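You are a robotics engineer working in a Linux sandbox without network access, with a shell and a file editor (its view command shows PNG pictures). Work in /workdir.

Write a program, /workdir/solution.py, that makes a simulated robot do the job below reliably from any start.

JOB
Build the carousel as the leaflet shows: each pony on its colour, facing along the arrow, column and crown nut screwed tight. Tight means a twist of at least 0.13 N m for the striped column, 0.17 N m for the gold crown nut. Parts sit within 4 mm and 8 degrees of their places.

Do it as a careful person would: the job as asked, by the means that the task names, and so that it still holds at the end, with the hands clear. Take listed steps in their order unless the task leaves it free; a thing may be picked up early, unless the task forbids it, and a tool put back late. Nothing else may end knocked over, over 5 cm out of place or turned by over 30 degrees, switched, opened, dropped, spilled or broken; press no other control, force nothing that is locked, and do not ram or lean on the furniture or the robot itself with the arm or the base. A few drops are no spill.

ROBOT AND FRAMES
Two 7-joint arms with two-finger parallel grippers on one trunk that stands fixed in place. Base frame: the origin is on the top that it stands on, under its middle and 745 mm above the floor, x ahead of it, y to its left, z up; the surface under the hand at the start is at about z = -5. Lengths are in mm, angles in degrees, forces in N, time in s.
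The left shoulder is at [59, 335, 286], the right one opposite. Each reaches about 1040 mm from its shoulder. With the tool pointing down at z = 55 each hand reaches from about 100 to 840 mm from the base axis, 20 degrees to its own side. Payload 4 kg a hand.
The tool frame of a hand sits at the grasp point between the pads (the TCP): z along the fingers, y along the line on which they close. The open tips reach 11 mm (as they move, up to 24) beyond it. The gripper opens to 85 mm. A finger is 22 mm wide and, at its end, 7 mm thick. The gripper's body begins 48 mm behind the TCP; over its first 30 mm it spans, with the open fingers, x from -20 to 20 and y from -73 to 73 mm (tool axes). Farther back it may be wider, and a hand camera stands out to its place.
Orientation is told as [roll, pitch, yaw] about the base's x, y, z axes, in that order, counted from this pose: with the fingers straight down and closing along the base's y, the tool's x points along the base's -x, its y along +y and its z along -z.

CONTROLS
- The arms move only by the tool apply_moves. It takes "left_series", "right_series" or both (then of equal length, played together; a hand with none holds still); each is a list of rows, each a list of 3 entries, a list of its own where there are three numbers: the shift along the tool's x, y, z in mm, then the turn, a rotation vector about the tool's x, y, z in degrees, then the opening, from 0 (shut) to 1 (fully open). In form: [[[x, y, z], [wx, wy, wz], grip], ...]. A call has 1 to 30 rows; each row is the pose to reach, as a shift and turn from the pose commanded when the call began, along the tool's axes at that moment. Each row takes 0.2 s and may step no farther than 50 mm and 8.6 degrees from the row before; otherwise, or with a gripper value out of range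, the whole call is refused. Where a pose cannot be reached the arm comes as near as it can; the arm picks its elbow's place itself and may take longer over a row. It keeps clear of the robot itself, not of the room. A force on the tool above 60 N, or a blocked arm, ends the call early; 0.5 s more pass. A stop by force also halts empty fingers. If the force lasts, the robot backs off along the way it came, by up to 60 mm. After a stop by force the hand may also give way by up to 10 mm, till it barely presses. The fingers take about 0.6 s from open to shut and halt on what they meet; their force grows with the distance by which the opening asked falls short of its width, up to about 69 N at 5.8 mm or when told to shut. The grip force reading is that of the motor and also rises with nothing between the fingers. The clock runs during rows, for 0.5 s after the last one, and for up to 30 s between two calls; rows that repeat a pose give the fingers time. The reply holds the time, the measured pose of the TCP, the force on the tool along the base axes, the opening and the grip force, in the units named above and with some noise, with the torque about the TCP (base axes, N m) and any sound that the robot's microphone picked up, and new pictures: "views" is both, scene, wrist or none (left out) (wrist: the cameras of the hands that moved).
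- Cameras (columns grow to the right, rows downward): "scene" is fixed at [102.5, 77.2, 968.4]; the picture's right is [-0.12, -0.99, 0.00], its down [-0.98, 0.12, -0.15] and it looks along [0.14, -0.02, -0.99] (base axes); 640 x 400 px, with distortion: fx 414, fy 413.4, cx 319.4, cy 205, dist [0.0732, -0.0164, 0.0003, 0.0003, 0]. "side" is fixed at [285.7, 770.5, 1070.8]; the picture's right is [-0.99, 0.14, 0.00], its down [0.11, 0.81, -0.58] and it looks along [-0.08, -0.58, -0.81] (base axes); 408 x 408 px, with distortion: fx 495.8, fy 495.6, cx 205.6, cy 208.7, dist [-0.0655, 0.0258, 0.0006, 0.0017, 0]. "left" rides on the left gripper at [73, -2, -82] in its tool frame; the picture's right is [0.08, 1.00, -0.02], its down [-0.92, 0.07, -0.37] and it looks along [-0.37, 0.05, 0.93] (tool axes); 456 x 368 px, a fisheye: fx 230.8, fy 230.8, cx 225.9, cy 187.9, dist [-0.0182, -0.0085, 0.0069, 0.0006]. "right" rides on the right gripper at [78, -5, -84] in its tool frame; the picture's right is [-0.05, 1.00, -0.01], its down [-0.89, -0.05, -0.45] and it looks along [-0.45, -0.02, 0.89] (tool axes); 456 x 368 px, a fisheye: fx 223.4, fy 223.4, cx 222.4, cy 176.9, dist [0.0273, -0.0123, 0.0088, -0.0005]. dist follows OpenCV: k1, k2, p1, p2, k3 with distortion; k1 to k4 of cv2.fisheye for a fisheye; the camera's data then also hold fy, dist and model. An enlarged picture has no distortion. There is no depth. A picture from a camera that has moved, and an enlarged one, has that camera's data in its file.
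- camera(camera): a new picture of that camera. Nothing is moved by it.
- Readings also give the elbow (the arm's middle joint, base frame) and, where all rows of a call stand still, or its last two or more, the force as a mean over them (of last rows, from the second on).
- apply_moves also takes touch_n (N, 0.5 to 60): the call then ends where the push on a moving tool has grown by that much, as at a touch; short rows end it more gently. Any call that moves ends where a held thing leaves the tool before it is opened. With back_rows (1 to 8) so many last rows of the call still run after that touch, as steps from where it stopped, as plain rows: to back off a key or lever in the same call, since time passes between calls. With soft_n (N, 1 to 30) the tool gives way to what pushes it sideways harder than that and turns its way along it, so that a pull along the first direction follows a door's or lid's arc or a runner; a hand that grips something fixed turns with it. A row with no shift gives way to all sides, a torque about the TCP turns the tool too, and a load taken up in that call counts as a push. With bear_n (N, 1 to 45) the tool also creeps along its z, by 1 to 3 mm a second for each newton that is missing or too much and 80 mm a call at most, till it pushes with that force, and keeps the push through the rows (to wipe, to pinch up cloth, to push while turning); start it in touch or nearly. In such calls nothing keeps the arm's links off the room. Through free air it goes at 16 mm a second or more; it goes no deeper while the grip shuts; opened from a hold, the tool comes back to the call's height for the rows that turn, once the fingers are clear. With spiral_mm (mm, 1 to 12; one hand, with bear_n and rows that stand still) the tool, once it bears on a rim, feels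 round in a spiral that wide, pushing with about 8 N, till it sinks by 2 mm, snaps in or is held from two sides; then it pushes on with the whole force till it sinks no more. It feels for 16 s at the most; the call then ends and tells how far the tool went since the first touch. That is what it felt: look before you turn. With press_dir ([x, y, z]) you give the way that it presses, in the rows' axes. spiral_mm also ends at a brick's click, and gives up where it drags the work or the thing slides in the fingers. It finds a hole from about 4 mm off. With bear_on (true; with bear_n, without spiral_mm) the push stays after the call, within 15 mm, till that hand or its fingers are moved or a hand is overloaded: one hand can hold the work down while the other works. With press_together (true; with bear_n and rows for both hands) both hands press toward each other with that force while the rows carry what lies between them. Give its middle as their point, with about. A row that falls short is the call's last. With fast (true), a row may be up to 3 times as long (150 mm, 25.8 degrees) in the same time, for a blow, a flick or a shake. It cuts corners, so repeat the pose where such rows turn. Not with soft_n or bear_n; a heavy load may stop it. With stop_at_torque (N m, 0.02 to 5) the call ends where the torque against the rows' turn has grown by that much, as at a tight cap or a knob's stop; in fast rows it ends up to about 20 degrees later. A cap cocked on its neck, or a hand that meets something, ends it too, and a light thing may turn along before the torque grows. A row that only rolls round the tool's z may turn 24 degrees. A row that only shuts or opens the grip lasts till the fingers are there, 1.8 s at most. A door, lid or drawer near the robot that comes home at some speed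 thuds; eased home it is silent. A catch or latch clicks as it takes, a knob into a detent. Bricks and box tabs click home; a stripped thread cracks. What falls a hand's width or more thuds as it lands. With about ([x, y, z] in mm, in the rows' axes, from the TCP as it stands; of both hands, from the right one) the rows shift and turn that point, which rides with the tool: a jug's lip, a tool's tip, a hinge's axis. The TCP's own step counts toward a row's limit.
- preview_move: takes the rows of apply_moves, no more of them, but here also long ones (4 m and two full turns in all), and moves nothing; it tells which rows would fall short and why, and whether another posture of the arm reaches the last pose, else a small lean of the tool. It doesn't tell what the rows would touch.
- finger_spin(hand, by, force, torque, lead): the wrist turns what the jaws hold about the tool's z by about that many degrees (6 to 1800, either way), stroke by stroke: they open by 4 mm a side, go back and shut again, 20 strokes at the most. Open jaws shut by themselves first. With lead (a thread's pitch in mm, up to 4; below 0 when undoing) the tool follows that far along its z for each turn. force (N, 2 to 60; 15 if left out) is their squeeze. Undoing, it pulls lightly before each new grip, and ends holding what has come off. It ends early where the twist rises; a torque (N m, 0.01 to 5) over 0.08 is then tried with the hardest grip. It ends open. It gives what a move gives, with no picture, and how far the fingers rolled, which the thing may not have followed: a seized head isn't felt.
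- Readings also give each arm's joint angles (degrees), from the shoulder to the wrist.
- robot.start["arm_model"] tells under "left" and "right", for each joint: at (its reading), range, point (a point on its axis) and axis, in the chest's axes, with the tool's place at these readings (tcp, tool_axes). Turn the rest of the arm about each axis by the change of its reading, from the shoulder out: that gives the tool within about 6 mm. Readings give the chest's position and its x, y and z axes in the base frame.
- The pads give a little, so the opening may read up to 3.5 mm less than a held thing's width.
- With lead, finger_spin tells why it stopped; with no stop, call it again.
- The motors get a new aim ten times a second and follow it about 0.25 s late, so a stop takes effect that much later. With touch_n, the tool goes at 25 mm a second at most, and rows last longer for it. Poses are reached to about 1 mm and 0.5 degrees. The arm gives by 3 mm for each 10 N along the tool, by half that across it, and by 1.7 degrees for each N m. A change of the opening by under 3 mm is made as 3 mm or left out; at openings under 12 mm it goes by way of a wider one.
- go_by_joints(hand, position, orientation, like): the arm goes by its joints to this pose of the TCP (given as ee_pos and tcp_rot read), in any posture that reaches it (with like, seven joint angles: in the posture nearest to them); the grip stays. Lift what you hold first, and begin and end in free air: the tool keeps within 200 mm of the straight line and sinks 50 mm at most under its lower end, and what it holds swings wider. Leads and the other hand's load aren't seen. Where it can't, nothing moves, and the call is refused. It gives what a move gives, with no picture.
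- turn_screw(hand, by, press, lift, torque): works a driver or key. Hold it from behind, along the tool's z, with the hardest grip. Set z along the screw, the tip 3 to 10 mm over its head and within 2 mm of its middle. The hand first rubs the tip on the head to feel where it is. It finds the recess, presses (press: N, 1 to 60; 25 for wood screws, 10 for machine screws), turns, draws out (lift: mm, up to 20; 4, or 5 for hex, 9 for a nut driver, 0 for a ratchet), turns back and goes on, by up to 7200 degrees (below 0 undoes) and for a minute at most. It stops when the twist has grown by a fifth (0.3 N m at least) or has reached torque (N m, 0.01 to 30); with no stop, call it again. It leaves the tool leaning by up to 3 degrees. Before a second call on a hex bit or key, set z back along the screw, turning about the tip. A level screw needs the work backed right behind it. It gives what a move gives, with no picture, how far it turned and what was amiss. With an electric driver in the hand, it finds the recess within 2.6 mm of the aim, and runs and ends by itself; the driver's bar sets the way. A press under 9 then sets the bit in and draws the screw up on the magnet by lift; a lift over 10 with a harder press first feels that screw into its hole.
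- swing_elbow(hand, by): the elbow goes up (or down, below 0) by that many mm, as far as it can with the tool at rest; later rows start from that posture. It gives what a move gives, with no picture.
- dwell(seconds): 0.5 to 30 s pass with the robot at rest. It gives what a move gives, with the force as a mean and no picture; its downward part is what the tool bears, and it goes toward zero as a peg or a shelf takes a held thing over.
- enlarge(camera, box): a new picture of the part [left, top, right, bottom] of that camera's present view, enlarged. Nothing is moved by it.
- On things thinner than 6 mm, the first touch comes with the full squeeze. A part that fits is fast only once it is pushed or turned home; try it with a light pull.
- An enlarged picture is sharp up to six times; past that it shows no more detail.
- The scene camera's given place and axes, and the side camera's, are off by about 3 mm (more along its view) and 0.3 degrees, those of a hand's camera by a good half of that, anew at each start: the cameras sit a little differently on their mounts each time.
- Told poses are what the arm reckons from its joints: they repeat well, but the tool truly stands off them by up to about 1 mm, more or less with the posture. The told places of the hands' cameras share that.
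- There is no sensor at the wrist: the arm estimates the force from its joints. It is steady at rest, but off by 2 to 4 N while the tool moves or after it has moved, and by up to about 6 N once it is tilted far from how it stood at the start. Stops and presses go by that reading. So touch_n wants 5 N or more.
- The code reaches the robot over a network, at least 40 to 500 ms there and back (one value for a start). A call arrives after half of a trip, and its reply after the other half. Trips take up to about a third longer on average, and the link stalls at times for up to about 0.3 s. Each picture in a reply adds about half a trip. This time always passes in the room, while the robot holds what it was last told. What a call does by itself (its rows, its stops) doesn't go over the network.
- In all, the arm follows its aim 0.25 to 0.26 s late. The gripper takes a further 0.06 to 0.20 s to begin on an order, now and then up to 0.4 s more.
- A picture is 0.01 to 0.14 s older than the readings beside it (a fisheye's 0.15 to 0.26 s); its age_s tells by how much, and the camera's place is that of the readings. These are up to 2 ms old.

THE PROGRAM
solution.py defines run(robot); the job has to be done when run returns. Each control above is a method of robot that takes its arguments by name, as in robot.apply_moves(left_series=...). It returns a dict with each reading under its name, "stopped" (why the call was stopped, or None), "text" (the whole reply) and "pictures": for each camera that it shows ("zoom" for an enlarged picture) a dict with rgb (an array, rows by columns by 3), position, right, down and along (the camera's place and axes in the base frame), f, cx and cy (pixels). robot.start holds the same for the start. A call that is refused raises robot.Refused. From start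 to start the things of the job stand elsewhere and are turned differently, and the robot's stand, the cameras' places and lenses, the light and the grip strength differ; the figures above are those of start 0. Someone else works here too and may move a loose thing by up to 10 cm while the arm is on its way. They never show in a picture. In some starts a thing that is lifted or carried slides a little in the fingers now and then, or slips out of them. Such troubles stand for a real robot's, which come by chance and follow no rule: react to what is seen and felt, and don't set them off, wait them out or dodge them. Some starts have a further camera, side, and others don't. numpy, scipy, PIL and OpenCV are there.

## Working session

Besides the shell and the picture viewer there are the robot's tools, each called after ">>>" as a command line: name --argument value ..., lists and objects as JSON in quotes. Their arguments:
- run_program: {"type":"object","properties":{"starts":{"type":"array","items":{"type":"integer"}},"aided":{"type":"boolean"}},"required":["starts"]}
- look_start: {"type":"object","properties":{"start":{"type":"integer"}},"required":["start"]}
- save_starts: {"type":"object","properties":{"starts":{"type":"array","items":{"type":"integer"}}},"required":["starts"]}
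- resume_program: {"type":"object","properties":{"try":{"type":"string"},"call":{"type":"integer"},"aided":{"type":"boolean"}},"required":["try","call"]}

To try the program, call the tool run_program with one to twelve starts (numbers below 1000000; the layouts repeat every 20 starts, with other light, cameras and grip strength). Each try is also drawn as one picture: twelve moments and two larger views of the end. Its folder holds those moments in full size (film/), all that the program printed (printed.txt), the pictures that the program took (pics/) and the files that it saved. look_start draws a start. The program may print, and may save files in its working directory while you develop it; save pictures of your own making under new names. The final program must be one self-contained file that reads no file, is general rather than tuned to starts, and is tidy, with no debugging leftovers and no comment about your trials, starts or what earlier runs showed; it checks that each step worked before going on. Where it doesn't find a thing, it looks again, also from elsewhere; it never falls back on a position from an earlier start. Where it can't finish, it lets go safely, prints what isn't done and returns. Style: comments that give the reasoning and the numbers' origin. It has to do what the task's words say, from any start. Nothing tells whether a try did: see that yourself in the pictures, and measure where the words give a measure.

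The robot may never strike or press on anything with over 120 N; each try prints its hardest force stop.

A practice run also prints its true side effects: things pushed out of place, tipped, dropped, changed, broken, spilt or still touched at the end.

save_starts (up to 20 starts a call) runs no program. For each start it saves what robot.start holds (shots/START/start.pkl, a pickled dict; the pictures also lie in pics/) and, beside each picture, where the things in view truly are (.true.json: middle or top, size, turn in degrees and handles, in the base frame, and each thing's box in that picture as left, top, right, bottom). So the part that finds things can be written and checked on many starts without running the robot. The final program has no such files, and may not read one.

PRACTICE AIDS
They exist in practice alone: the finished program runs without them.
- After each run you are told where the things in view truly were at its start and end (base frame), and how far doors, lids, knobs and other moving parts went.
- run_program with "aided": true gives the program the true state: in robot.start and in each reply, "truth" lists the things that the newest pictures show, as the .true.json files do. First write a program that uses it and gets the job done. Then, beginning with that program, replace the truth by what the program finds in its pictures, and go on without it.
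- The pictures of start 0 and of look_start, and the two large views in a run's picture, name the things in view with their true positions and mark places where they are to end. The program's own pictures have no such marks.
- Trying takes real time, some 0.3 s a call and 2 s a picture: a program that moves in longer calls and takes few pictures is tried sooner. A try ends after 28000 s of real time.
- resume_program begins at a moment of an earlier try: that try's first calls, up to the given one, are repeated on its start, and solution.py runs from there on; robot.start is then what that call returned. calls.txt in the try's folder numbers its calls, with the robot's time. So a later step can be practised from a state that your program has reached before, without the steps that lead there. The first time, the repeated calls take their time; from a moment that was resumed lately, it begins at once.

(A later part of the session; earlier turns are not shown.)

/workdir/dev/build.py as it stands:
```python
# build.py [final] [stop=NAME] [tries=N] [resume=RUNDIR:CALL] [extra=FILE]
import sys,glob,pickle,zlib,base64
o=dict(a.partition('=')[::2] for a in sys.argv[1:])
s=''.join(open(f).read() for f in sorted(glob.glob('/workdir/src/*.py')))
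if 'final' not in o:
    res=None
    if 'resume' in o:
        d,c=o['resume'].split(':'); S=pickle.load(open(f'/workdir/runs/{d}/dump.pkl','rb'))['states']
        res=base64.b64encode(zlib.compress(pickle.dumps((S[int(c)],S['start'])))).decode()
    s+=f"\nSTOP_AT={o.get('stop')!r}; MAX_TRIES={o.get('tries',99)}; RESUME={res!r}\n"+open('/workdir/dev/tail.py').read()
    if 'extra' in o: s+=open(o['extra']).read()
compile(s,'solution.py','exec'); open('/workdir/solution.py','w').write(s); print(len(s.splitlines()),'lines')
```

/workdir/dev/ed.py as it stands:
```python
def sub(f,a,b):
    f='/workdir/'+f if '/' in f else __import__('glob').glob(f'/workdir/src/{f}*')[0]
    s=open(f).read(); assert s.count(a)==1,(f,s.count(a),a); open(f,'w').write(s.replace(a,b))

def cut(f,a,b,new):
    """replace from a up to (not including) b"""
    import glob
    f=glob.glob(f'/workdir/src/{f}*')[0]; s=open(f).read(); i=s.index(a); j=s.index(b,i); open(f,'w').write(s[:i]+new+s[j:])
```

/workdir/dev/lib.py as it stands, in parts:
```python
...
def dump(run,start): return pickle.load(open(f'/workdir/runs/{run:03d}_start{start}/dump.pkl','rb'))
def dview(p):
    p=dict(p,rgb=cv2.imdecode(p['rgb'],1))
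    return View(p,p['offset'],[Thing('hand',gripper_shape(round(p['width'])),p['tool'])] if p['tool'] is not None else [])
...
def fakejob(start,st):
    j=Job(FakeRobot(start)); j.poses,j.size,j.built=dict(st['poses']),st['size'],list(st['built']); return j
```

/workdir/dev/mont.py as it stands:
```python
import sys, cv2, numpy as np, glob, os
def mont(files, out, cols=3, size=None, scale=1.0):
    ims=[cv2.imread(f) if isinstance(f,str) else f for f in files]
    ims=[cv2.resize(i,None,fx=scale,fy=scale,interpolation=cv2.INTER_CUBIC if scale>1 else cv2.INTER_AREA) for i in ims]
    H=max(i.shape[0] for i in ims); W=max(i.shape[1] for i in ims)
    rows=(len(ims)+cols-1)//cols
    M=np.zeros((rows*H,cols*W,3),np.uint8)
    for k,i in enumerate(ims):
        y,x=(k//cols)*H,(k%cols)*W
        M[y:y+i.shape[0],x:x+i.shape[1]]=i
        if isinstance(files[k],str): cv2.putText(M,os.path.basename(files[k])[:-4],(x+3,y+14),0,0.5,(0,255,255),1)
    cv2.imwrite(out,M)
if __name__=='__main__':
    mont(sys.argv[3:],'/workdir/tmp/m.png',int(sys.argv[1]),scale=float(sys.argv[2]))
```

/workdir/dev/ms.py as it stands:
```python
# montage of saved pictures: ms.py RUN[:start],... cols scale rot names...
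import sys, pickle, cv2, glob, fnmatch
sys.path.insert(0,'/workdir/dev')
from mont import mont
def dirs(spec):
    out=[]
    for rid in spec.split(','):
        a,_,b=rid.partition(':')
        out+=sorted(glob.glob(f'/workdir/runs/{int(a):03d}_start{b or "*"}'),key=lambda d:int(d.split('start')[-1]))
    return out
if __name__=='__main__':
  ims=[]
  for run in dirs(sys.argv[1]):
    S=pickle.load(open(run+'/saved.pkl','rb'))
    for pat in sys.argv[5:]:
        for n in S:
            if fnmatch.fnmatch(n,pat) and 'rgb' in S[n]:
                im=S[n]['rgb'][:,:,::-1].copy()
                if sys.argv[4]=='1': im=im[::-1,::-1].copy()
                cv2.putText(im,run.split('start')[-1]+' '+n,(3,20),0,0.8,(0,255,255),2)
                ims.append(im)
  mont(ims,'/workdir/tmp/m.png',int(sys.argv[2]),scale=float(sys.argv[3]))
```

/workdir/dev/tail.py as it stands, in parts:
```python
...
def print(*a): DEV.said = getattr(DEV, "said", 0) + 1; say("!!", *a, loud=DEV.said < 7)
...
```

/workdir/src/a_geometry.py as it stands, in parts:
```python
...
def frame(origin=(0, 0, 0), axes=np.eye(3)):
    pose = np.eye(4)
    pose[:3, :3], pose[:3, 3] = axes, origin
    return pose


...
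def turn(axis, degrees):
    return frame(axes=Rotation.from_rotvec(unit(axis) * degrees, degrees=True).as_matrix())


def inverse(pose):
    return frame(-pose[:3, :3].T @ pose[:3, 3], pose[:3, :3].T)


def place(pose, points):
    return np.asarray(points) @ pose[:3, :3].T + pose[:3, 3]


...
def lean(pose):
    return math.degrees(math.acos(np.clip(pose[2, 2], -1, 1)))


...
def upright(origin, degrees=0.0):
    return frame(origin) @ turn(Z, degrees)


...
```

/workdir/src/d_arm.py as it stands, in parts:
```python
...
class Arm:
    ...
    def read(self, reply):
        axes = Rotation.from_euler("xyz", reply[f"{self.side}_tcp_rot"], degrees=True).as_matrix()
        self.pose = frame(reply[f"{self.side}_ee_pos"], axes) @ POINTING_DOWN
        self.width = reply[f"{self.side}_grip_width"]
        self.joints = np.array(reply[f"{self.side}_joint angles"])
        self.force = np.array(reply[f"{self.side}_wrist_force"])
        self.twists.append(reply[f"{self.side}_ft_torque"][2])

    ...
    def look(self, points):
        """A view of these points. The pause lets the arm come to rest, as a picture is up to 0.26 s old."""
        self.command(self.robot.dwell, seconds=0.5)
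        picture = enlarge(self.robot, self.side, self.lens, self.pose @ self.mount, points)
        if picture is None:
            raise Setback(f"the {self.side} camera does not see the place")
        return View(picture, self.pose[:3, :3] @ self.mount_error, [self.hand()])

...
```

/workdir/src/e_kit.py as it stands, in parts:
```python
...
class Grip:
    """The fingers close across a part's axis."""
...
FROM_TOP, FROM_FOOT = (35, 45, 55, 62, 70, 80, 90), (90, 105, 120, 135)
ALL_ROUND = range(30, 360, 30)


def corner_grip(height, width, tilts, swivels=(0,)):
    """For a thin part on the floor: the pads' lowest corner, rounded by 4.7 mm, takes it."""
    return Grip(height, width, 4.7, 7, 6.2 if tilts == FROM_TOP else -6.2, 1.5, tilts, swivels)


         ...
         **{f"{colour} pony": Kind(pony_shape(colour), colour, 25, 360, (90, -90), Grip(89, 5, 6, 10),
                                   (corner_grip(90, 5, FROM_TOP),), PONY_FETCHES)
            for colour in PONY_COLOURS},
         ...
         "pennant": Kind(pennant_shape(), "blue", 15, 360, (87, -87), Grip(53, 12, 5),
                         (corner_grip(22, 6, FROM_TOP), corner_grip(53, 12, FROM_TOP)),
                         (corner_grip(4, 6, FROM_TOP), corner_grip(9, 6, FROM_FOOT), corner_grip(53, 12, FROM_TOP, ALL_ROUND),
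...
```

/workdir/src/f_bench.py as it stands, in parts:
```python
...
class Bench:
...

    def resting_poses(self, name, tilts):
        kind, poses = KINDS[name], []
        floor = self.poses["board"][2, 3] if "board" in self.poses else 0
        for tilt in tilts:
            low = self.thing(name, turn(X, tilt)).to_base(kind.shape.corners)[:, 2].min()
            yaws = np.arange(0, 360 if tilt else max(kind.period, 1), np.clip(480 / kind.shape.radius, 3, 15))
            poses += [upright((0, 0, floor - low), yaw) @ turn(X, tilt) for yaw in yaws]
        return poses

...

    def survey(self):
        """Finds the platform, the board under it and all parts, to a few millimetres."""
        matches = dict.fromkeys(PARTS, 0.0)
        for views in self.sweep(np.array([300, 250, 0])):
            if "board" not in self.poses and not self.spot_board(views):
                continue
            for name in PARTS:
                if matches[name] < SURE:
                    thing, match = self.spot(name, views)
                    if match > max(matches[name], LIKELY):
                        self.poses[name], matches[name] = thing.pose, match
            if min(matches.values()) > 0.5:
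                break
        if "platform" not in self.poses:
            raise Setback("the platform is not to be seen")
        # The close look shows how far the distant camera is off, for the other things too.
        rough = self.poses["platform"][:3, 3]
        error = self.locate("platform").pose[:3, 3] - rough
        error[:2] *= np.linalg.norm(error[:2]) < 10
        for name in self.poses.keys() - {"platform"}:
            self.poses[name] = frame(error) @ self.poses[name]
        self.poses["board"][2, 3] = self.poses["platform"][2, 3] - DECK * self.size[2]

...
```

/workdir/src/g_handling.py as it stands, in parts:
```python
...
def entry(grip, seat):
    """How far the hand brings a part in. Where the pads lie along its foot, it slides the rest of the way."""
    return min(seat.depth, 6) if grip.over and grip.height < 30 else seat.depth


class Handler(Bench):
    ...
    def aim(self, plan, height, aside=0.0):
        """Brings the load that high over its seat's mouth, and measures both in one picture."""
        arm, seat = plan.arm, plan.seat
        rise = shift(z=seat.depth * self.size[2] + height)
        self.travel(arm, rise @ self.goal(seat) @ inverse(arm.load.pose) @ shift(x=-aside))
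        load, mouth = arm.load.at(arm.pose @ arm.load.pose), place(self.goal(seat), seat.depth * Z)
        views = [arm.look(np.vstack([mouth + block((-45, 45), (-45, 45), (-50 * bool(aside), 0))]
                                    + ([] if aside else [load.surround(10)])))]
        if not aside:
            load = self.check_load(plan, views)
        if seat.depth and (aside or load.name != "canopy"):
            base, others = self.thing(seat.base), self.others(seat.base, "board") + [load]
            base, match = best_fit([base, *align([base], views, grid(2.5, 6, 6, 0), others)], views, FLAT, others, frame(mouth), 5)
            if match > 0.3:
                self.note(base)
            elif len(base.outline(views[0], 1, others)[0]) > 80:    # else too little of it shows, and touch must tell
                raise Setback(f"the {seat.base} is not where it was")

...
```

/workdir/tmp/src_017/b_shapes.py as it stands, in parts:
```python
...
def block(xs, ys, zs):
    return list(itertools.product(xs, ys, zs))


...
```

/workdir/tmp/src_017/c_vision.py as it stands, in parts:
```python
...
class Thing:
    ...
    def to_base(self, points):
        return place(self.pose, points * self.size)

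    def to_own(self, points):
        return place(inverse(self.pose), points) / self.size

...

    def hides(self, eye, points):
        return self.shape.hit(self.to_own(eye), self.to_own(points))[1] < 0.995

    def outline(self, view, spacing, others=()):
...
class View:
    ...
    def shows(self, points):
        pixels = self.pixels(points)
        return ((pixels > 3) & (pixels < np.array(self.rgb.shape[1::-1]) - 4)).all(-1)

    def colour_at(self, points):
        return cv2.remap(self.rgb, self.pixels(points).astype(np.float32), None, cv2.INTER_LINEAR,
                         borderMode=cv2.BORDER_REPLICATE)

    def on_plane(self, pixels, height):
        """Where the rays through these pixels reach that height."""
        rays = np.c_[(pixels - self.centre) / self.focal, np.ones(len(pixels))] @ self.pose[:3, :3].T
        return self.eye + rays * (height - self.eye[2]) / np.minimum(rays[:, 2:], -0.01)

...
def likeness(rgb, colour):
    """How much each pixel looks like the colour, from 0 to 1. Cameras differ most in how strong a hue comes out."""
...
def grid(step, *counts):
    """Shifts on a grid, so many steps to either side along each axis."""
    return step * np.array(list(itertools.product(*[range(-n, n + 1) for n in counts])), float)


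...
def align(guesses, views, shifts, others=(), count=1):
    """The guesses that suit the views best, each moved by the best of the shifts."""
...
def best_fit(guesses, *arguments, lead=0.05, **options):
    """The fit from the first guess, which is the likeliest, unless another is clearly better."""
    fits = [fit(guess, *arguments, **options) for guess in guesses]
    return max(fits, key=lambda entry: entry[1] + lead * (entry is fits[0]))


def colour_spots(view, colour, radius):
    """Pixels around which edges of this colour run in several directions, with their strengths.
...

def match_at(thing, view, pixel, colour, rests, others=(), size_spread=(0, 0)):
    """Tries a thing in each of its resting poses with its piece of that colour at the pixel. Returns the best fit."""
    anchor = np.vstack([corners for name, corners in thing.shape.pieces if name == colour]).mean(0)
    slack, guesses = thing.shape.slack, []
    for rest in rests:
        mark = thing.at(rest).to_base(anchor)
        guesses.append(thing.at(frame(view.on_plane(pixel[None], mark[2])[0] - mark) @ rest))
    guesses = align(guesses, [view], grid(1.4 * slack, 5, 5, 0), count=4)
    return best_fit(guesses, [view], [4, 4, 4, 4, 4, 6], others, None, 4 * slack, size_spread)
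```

```bash
cd /workdir; cat > dev/pen.py <<'E'
import re,glob,sys
name=sys.argv[2] if len(sys.argv)>2 else 'pennant'
for f in sorted(glob.glob(f'runs/{sys.argv[1]}_start*/log.txt')):
    on=False; out=[]
    for l in open(f):
        if ' advance ' in l or ' set_upright' in l: on=name in l
        if not on: continue
        m=re.search(r'plan -> (\w+) h([\d.]+) tool .*? lean ([\d.]+) to (\w+) tool .*lean ([\d.]+)',l)
        if m: out.append([f"{m[1][0]} h{m[2]} {180-float(m[3]):.0f}>{m[4]} {180-float(m[5]):.0f}",'',0,''])
        m=re.search(r'check_load .* m=([\d.]+) .*err \[(.*?)\] yaw (\S+) tilt (\d+)',l)
        if m and out and 'last' in dir() and last!=l[:6]: out[-1][1]=f"m{m[1]} e[{' '.join(m[2].split())}] t{m[4]}"
        elif 'check_load' in l and out and last!=l[:6]: out[-1][1]=re.search(r'm=[\d.]+',l)[0]
        last=l[:6] if 'check_load' in l else ''
        if 'stopped:' in l and out: out[-1][2]+=1
        if '!!' in l and out: out[-1][3]+=l.split('!!')[1].strip()[:22]
    if out: print(f[5:-8],' || '.join(' '.join(map(str,o)).strip() for o in out)[:420])
E
python3 dev/pen.py '01[3-7]'
```

```text
013_start0 l h53 32>nut 55  1 || l h53 3>nut 0  0
013_start2 l h22 36>nut 45  0 || l h22 45>board 47  0 it found no way there; || r h53 43>nut 45  1
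016_start1 l h53 36>nut 45  2 || l h53 2>nut 0  0
016_start11 l h22 36>nut 45  1 || l h53 2>nut 0  0
016_start12 l h9 5>board 5  1 || r h53 32>nut 55  1 || r h53 3>nut 0  0
016_start13 r h53 7>board 7  1 || r h53 18>nut 70  1 || r h53 3>nut 0  0
016_start15 l h22 16>nut 70  1 || l h53 1>nut 0  0
016_start3 r h53 45>nut 35  0 || r h53 34>board 33  1 || r h53 33>board 33  0 || r h53 33>board 33  0 nothing bears the penn || l h53 19>nut 70  0 || l h53 18>board 70  1 || l h53 16>board 70  0 || l h53 16>board 70  0 it found no way there;no hand gets at the pe || r h53 32>board 32  1 || r h53 32>nut 55  1
016_start4 r h53 18>nut 70  1 || r h53 1>nut 0  0
016_start7 l h53 32>nut 55  2 || l h53 3>nut 0  0
017_start3 r h53 45>nut 35 m0.72 e[-1.2 -3.8 3.5] t8 0 || r h53 34>board 34 m0.46 e[-7.9 -5.5 3.1] t20 1 nothing bears the penn || l h53 3>board 3 m0.81 e[-0.4 1.9 -1.4] t87 1 || l h53 25>nut 62 m0.69 e[-0.9 0.1 -0.5] t2 1 || l h53 3>nut 0  0
017_start5 r h22 25>nut 62  1 the fingers missed the || l h22 25>nut 62 m0.54 e[-0.4 0. -0.4] t0 1 || l h53 1>nut 0  0
```

```bash
cd /workdir; for f in runs/01[2-7]_start*/log.txt; do echo -n "${f:5:11} $(grep -c ' put $' $f) puts: "; grep "!!\|TESTDROP" $f | sed -E 's/^\[ *([0-9]+) +[0-9.]+\] +/\1 /; s/!! (the )?//' | cut -c1-36 | awk '{k=$2 $3 $4 $5; if (!(k in s)) printf "%s; ", $0; s[k]=1}' | cut -c1-330; echo; done
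```

```text
012_start0/ 1 puts: 167 no hand can look there; 

012_start1/ 4 puts: 252 stopped in row 1 (right hand): t; 254 column does not come tight; 707 stopped in row 2 (right hand): t; 

012_start2/ 0 puts: 86 column is not to be found; 

013_start0/ 9 puts: 217 pink pony slipped out of the fin; 

013_start1/ 3 puts: 244 column does not come tight; 244 no clear way for the right hand; 244 column could not be fitted; not ; 

013_start2/ 11 puts: 444 it found no way there; nothing m; 

013_start3/ 14 puts: 83 it found no way there; nothing mo; 457 canopy does not go in; 629 canopy slipped out of the finger; 

013_start4/ 8 puts: 28 it found no way there; nothing mo; 268 column does not come tight; 650 no clear way for the right hand; 650 nut could not be fitted; not don; 

013_start5/ 8 puts: 54 no hand gets at the nut; 421 fingers missed the nut; 

015_start15 0 puts: 
015_start18 0 puts: 
016_start1/ 9 puts: 582 column does not come tight; 

016_start11 9 puts: 
016_start12 12 puts: 
016_start13 11 puts: 
016_start15 10 puts: 293 pink pony slipped out of the fin; 

016_start18 4 puts: 61 left hand fell short; 75 column could not be fitted; not d; 

016_start19 6 puts: 86 it found no way there; nothing mo; 127 left hand fell short; 357 fingers missed the column; 383 no hand gets at the column; 

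016_start3/ 14 puts: 507 nothing bears the pennant; 538 it found no way there; nothing m; 552 no hand gets at the pennant; 

016_start4/ 11 puts: 50 no clear way for the right hand; 666 column does not come tight; 

016_start5/ 9 puts: 578 no hand gets at the pennant; 

016_start6/ 6 puts: 112 fingers missed the column; 160 no clear way for the left hand; 173 no hand gets at the column; 

016_start7/ 9 puts: 
017_start1/ 17 puts: 79 TESTDROP column 0.61; 111 column does not go down; 404 TESTDROP canopy 0.19; 409 canopy slipped out of the finger; 752 canopy is not where it was; 849 canopy is not to be found; 1583 nut could not be fitted; not do; 

017_start18 5 puts: 302 TESTDROP pink pony 0.78; 307 pink pony slipped out of the fin; 389 pink pony is not to be found; 

017_start19 3 puts: 87 right hand fell short; 415 TESTDROP teal pony 0.28; 420 teal pony slipped out of the fin; 493 teal pony is not to be found; 

017_start3/ 14 puts: 201 TESTDROP teal pony 0.07; 206 teal pony slipped out of the fin; 366 TESTDROP canopy 0.53; 371 canopy slipped out of the finger; 603 nothing bears the pennant; 

017_start4/ 11 puts: 49 no clear way for the right hand; 81 TESTDROP column 0.37; 123 column slipped out of the finger; 210 column is not to be found; 450 TESTDROP purple pony 0.69; 455 purple pony slipped out of the f; 499 no hand gets at the purple pony; 

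017_start5/ 14 puts: 85 TESTDROP column 0.09; 90 column slipped out of the fingers; 543 TESTDROP nut 0.42; 548 nut slipped out of the fingers; 932 no hand gets at the pennant; 955 fingers missed the pennant; 

017_start6/ 3 puts: 270 TESTDROP teal pony 0.99; 275 teal pony slipped out of the fin; 297 no hand gets at the teal pony; 

017_start8/ 20 puts: 260 TESTDROP teal pony 0.22; 265 teal pony slipped out of the fin; 459 TESTDROP yellow pony 0.17; 464 yellow pony slipped out of the f; 840 yellow pony does not go down; 893 no clear way for the left hand; 996 it found no way there; nothing m; 
```

```bash
cd /workdir; python3 - <<'E'
import sys; sys.path.insert(0,'dev')
from ed import *
cut('f','    def resting_poses(self','    def survey(self','''    def resting_poses(self, name, view, pixel, others):
        """How a part at this pixel can stand or lie: on the board, on a wide thing there, or as high as it stood."""
        kind, poses = KINDS[name], []
        floors = [self.poses["board"][2, 3] if "board" in self.poses else 0]
        for other in others:
            share = other.meets(view.eye, view.on_plane(pixel[None], floors[0]))[0]
            if other.name in ("platform", "canopy") and share < 1:
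                floors.append(floors[0] + (1 - share) * (view.eye[2] - floors[0]))
        if name in SEATS and name in self.poses and lean(self.poses[name]) < 7 and self.poses[name][2, 3] > floors[0] + 10:
            floors.append(self.poses[name][2, 3])
        for floor, tilt in itertools.product(floors, (0, *kind.tilts)):
            low = self.thing(name, turn(X, tilt)).to_base(kind.shape.corners)[:, 2].min()
            yaws = np.arange(0, 360 if tilt else max(kind.period, 1), np.clip(480 / kind.shape.radius, 3, 15))
            poses += [upright((0, 0, floor - low), yaw) @ turn(X, tilt) for yaw in yaws]
        return poses

    def spot(self, name, views, wrong=()):
        """The best match for a part in these views, and how good it is. Places found wrong before are left out."""
        kind, spots = KINDS[name], []
        others = self.others(*(self.built if name in self.built else [name])) if "board" in self.poses else []
        board = self.poses.get("board", upright((300, 0, 0), -90))
        for view in views:
            pixels, strengths = colour_spots(view, kind.colour, kind.patch)
            points = view.on_plane(pixels, board[2, 3] + 16)
            x, y, _ = place(inverse(board), points).T
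            strengths *= (np.abs(x) < 460) & (y > -380) & (y < 200)
            for other in others:    # there the colour is more likely the other thing's own
                strengths[other.hides(view.eye, points)] *= 0.2
            spots += [(strength, pixel, view) for strength, pixel in zip(strengths, pixels) if strength > 0]
        best = (None, 0.0)
        for _, pixel, view in sorted(spots, key=lambda entry: -entry[0])[:4 + len(views)]:
            thing, match = match_at(self.thing(name), view, pixel, kind.colour, self.resting_poses(name, view, pixel, others),
                                    others, (0, 0) if others else (0.04, 0))
            if (match > best[1] and all(np.linalg.norm(thing.middle - point) > 20 for point in wrong)
                    and (not name.endswith("pony") or has_colour(thing, view, kind.colour, PONY_COLOURS))):
                best = thing, match
            if best[1] > 0.72:
                break
        return best

''')
sub('c','''    def hides(self, eye, points):
        return self.shape.hit(self.to_own(eye), self.to_own(points))[1] < 0.995
''','''    def meets(self, eye, points):
        """At what share of its way to each point a ray from the eye meets the thing (inf: never)."""
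        return self.shape.hit(self.to_own(eye), self.to_own(points))[1]

    def hides(self, eye, points):
        return self.meets(eye, points) < 0.995
''')
sub('c','''def match_at(''','''def has_colour(thing, view, colour, rivals):
    """Whether a thing's pieces of this colour look no more like one of the rival colours."""
    corners = np.array([corners.mean(0) for name, corners in thing.shape.pieces if name == colour])
    rgb = view.colour_at(thing.to_base(corners)[:, None] + grid(1.5, 1, 1, 1))
    return max(rivals, key=lambda rival: likeness(rgb, rival).sum() * (1.3 if rival == colour else 1)) == colour


def match_at(''')
sub('g','''        views = [arm.look(np.vstack([mouth + block((-45, 45), (-45, 45), (-50 * bool(aside), 0))]
''','''        around = (-115, 115) if seat.base == "board" and seat.depth else (-45, 45)    # the fingers hide a single stand
        views = [arm.look(np.vstack([mouth + block(around, around, (-50 * bool(aside), 0))]
''')
sub('g','''            base, match = best_fit([base, *align([base], views, grid(2.5, 6, 6, 0), others)], views, FLAT, others, frame(mouth), 5)
''','''            guesses = [base, *align([base], views, grid(2.5, 6, 6, 0), others)]
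            base, match = best_fit(guesses, views, FLAT, others, frame(mouth), 5, lead=0.12)
''')
sub('e','''def corner_grip(height, width, tilts, swivels=(0,)):
    """For a thin part on the floor: the pads' lowest corner, rounded by 4.7 mm, takes it."""
    return Grip(height, width, 4.7, 7, 6.2 if tilts == FROM_TOP else -6.2, 1.5, tilts, swivels)
''','''def corner_grip(height, width, tilts, swivels=(0,)):
    """For a thin part on the floor: the pads' lowest corner, rounded by 4.7 mm, takes it."""
    return Grip(height, width, 4.7, 7, 6.2 if tilts in (FROM_TOP, IN_SIGHT) else -6.2, 1.5, tilts, swivels)
''')
sub('e','''ALL_ROUND = range''','''IN_SIGHT = FROM_TOP[1:]    # at 35 degrees the hand's camera would see a thin part end on, and not how it hangs
ALL_ROUND = range''')
sub('e','(corner_grip(90, 5, FROM_TOP),), PONY_FETCHES','(corner_grip(90, 5, IN_SIGHT),), PONY_FETCHES')
sub('e','(corner_grip(22, 6, FROM_TOP), corner_grip(53, 12, FROM_TOP)),','(corner_grip(22, 6, IN_SIGHT), corner_grip(53, 12, IN_SIGHT)),')
E
cat > dev/tspot.py <<'E'
# tspot.py : survey's scene views of all dumps -> spot all ponies; then dropped cases
exec(open('/workdir/dev/lib.py').read())
def job_at(run,s,k):
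    D=dump(run,s)['views']; return D,fakejob(s,D[k]['state'])
for run,s in [(16,x) for x in (1,3,4,5,6,7,11,12,13,15,18,19)]+[(17,8),(13,0),(13,2)]:
    DD=dump(run,s); D=DD['views']; st=DD['states'][[k for k in DD['states'] if k!='start'][0]]; j=fakejob(s,st)
    ks=sorted(D)[:6]; V=[dview(D[k]) for k in ks]; out=[]
    for c in PONY_COLOURS:
        th=j.thing(c+' pony'); v=max(V,key=lambda v:v.shows(th.to_base(th.shape.corners)).sum())
        rgb=v.colour_at(th.to_base(np.array([p.mean(0) for n,p in th.shape.pieces if n==c]))[:,None]+grid(1.5,1,1,1))
        L={r:likeness(rgb,r).mean() for r in PONY_COLOURS}; out.append(f"{c} {L.pop(c):.2f}/{max(L.values()):.2f}")
    print(run,s,out)
D,j=job_at(17,4,473); ks=[k for k in D if 472<k<=478]; t=time.time(); th,m=j.spot('purple pony',[dview(D[k]) for k in ks]); print(m,th.middle,lean(th.pose),time.time()-t)
for k in (487,490,493):
    th,m=j.spot('purple pony',[dview(D[k])]); print(k,m,th and th.middle)
E
python3 dev/tspot.py; cat dev/tplan.py
```

```text
16 1 ['teal 0.60/0.21', 'purple 0.60/0.21', 'pink 0.70/0.28', 'yellow 0.86/0.01']
16 3 ['teal 0.60/0.07', 'purple 0.43/0.16', 'pink 0.59/0.25', 'yellow 0.76/0.03']
16 4 ['teal 0.69/0.19', 'purple 0.75/0.25', 'pink 0.80/0.26', 'yellow 1.00/0.00']
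16 5 ['teal 0.67/0.19', 'purple 0.77/0.28', 'pink 0.77/0.18', 'yellow 0.98/0.00']
16 6 ['teal 0.43/0.21', 'purple 0.54/0.20', 'pink 0.25/0.14', 'yellow 0.39/0.07']
16 7 ['teal 0.72/0.20', 'purple 0.76/0.22', 'pink 0.80/0.20', 'yellow 0.92/0.01']
16 11 ['teal 0.66/0.20', 'purple 0.68/0.20', 'pink 0.74/0.46', 'yellow 0.92/0.01']
16 12 ['teal 0.80/0.16', 'purple 0.77/0.20', 'pink 0.77/0.29', 'yellow 0.98/0.00']
16 13 ['teal 0.54/0.25', 'purple 0.60/0.25', 'pink 0.63/0.19', 'yellow 0.92/0.01']
16 15 ['teal 0.72/0.10', 'purple 0.48/0.13', 'pink 0.61/0.38', 'yellow 0.76/0.02']
16 18 ['teal 0.33/0.05', 'purple 0.57/0.23', 'pink 0.66/0.23', 'yellow 0.65/0.03']
16 19 ['teal 0.69/0.18', 'purple 0.78/0.18', 'pink 0.79/0.21', 'yellow 0.99/0.00']
17 8 ['teal 0.57/0.21', 'purple 0.62/0.21', 'pink 0.68/0.34', 'yellow 0.74/0.03']
13 0 ['teal 0.64/0.20', 'purple 0.71/0.20', 'pink 0.73/0.34', 'yellow 0.88/0.02']
13 2 ['teal 0.60/0.22', 'purple 0.63/0.34', 'pink 0.62/0.22', 'yellow 0.98/0.00']
0.6401497156591912 [309.39 -90.    31.24] 90.04743497654233 11.42283296585083
487 0.7685190587870425 [306.61 -90.81  31.46]
490 0.4608592149940107 [307.27 -90.22  32.54]
493 0.6407117818753713 [306.41 -92.24  29.45]
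exec(open('/workdir/dev/lib.py').read())
KEY = {"nut": "crown nut", "board": "work board", "platform": "carousel platform", "column": "striped column", "canopy": "striped canopy", "pennant": "blue pennant"}
def layout(s,rng):
    T={}
    for f in glob.glob(f'/workdir/shots/{s}/pics/*.true.json'):
        for t in json.load(open(f))['things']: T[t['name']]=t
    g=lambda n: next((t for k,t in T.items() if KEY.get(n,n.replace(' pony',' carousel pony')) in k),None)
    j=Job(FakeRobot(s)); sx=g('board')['size'][0]/660; j.size=np.array([sx,sx,g('column')['size'][2]/130]); j.parked=set(j.arms)
    zb=g('column')['centre'][2]-65*j.size[2]
    j.poses['board']=upright([*g('board')['centre'][:2],zb],g('board')['yaw'])
    for n in PARTS:
        t=g(n)
        if t is None: continue
        R=upright((0,0,0),t['yaw'])
        if t['tilt']>30: R=upright((0,0,0),rng.uniform(0,360))@turn(X,min(t['tilt'],115)*rng.choice([-1,1]))
        th=j.thing(n,R); P=frame(t['centre']-th.middle)@R
        if t['tilt']>30:
            b=j.thing('board').to_own(np.array(t['centre'])); fl=zb-(0 if abs(b[0])<330 and abs(b[1])<140 else 5.7)
            P[2,3]+=fl-j.thing(n,P).to_base(th.shape.corners)[:,2].min()
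        j.poses[n]=P
    return j
def ptxt(p): return f"{p[:3,3].round()} y{heading(p):.0f} l{180-lean(p):.0f}"
if __name__=='__main__':
  rng=np.random.default_rng(int(sys.argv[1]))
  for s in eval(sys.argv[2]):
    j=layout(s,rng); out=[]
    for n in SEATS:
        for k in range(4):
            if n not in j.poses: break
            th=j.thing(n); t0=time.time(); c=th.to_base(th.shape.corners)
            try: j.vantage(th.middle,165+np.ptp(c[:,2])/2,(-60,60),c[::5],n)
            except Setback: out.append('NOLOOK')
            t1=time.time()
            off=inverse(j.goal(SEATS[n]))@th.pose
            p=j.choose(th,off); t2=time.time()
            if p is None: out.append(f'{n[:3]}:NOPLAN({t2-t1:.0f}s)'); break
            g=j.goal(p.seat)
            out.append(f'{n[:3]}:{p.arm.side[0]}{180-lean(th.pose@p.hold):.0f}>{p.seat.base[:2]}{"_" if lean(g)>30 else ""}'+(f'({t2-t1:.0f}s)' if t2-t1>2.5 else '')+(f'h{p.grip.height}' if n=='pennant' else ''))
            j.poses[n]=g@turn(Z,p.seat.sweep*(n=='pennant'))
            if p.seat.base!='board' and (n!='pennant' or abs(wrap(heading(j.poses[n])-heading(j.goal(SEATS[n]))))<7): break
        j.poses[n]=j.goal(SEATS[n])@shift(z=-THREAD*(n in TIGHT)); j.built.append(n)
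    print(s,' '.join(out),flush=True)
```

```bash
cd /workdir; (python3 dev/tplan.py 5 "range(0,10)" > tmp/tp_a.txt 2>&1 &) ; timeout 560 python3 dev/tplan.py 5 "range(10,20)" > tmp/tp_b.txt 2>&1; sleep 5; cat tmp/tp_a.txt tmp/tp_b.txt | sed -E 's/ (tea|pur|pin|yel|can|col):[lr]0>(pl|co)(\([0-9]+s\))?//g'
```

```text
0 yel:r15>pl nut:l0>ca pen:l3>bo_h53 pen:r42>nuh53 pen:l0>nuh53
1 nut:l0>bo nut:l22>ca pen:l36>nuh53 pen:r0>nuh53
2 nut:l10>bo(3s) nut:l8>bo(3s) nut:r0>ca pen:r36>nuh53 pen:r0>nuh53
3 nut:r45>bo(6s) nut:l0>ca pen:r11>bo_h53 pen:l36>nuh53 pen:l0>nuh53
4 can:l15>co nut:l23>bo nut:r8>bo nut:r0>ca pen:l7>bo_(4s)h4 pen:l32>nuh53 pen:r0>nuh53
5 nut:l8>bo nut:r7>bo nut:r0>ca pen:NOPLAN(2s)
6 nut:l35>bo_(4s) nut:r35>bo(3s) nut:l0>ca pen:r28>nuh22 pen:l0>nuh53
7 nut:l42>bo(5s) nut:l0>ca pen:r7>nuh22 pen:l0>nuh53
8 nut:l0>bo nut:r22>ca pen:l25>nuh22 pen:r0>nuh53
9 yel:r15>pl nut:r10>bo_(9s) nut:l35>bo(9s) nut:l22>ca pen:l3>nuh22 pen:r0>nuh53
10 pin:r30>pl nut:l45>bo(12s) nut:r0>ca pen:l17>nuh22 pen:r0>nuh53
11 yel:l15>pl nut:l25>bo(10s) nut:r22>ca pen:l1>bo_(3s)h4 pen:l36>nuh53 pen:r0>nuh53
12 nut:l17>bo_(10s) nut:r42>bo(6s) nut:r0>ca pen:l0>bo_h29.5 pen:l35>nuh22 pen:l0>nuh53
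13 nut:l45>bo(4s) nut:r0>ca pen:r3>bo_h53 pen:r32>nuh22 pen:r0>nuh53
14 nut:l8>bo(3s) nut:r22>ca pen:l35>nuh22 pen:r0>nuh53
15 nut:l9>bo(5s) nut:l21>bo(3s) nut:r0>ca pen:l25>nuh22 pen:l0>nuh53
16 nut:l20>bo(4s) nut:l22>ca pen:l25>nuh22 pen:l0>nuh53
17 nut:l10>bo(6s) nut:r7>bo nut:r0>ca pen:l32>nuh22 pen:r0>nuh53
18 nut:l44>bo(8s) nut:l0>ca pen:l25>nuh22 pen:r0>nuh53
19 nut:l17>bo nut:r22>ca pen:l36>nuh22 pen:r0>nuh53
```

```bash
cd /workdir; python3 dev/build.py tries=7
```

```text
1733 lines
```

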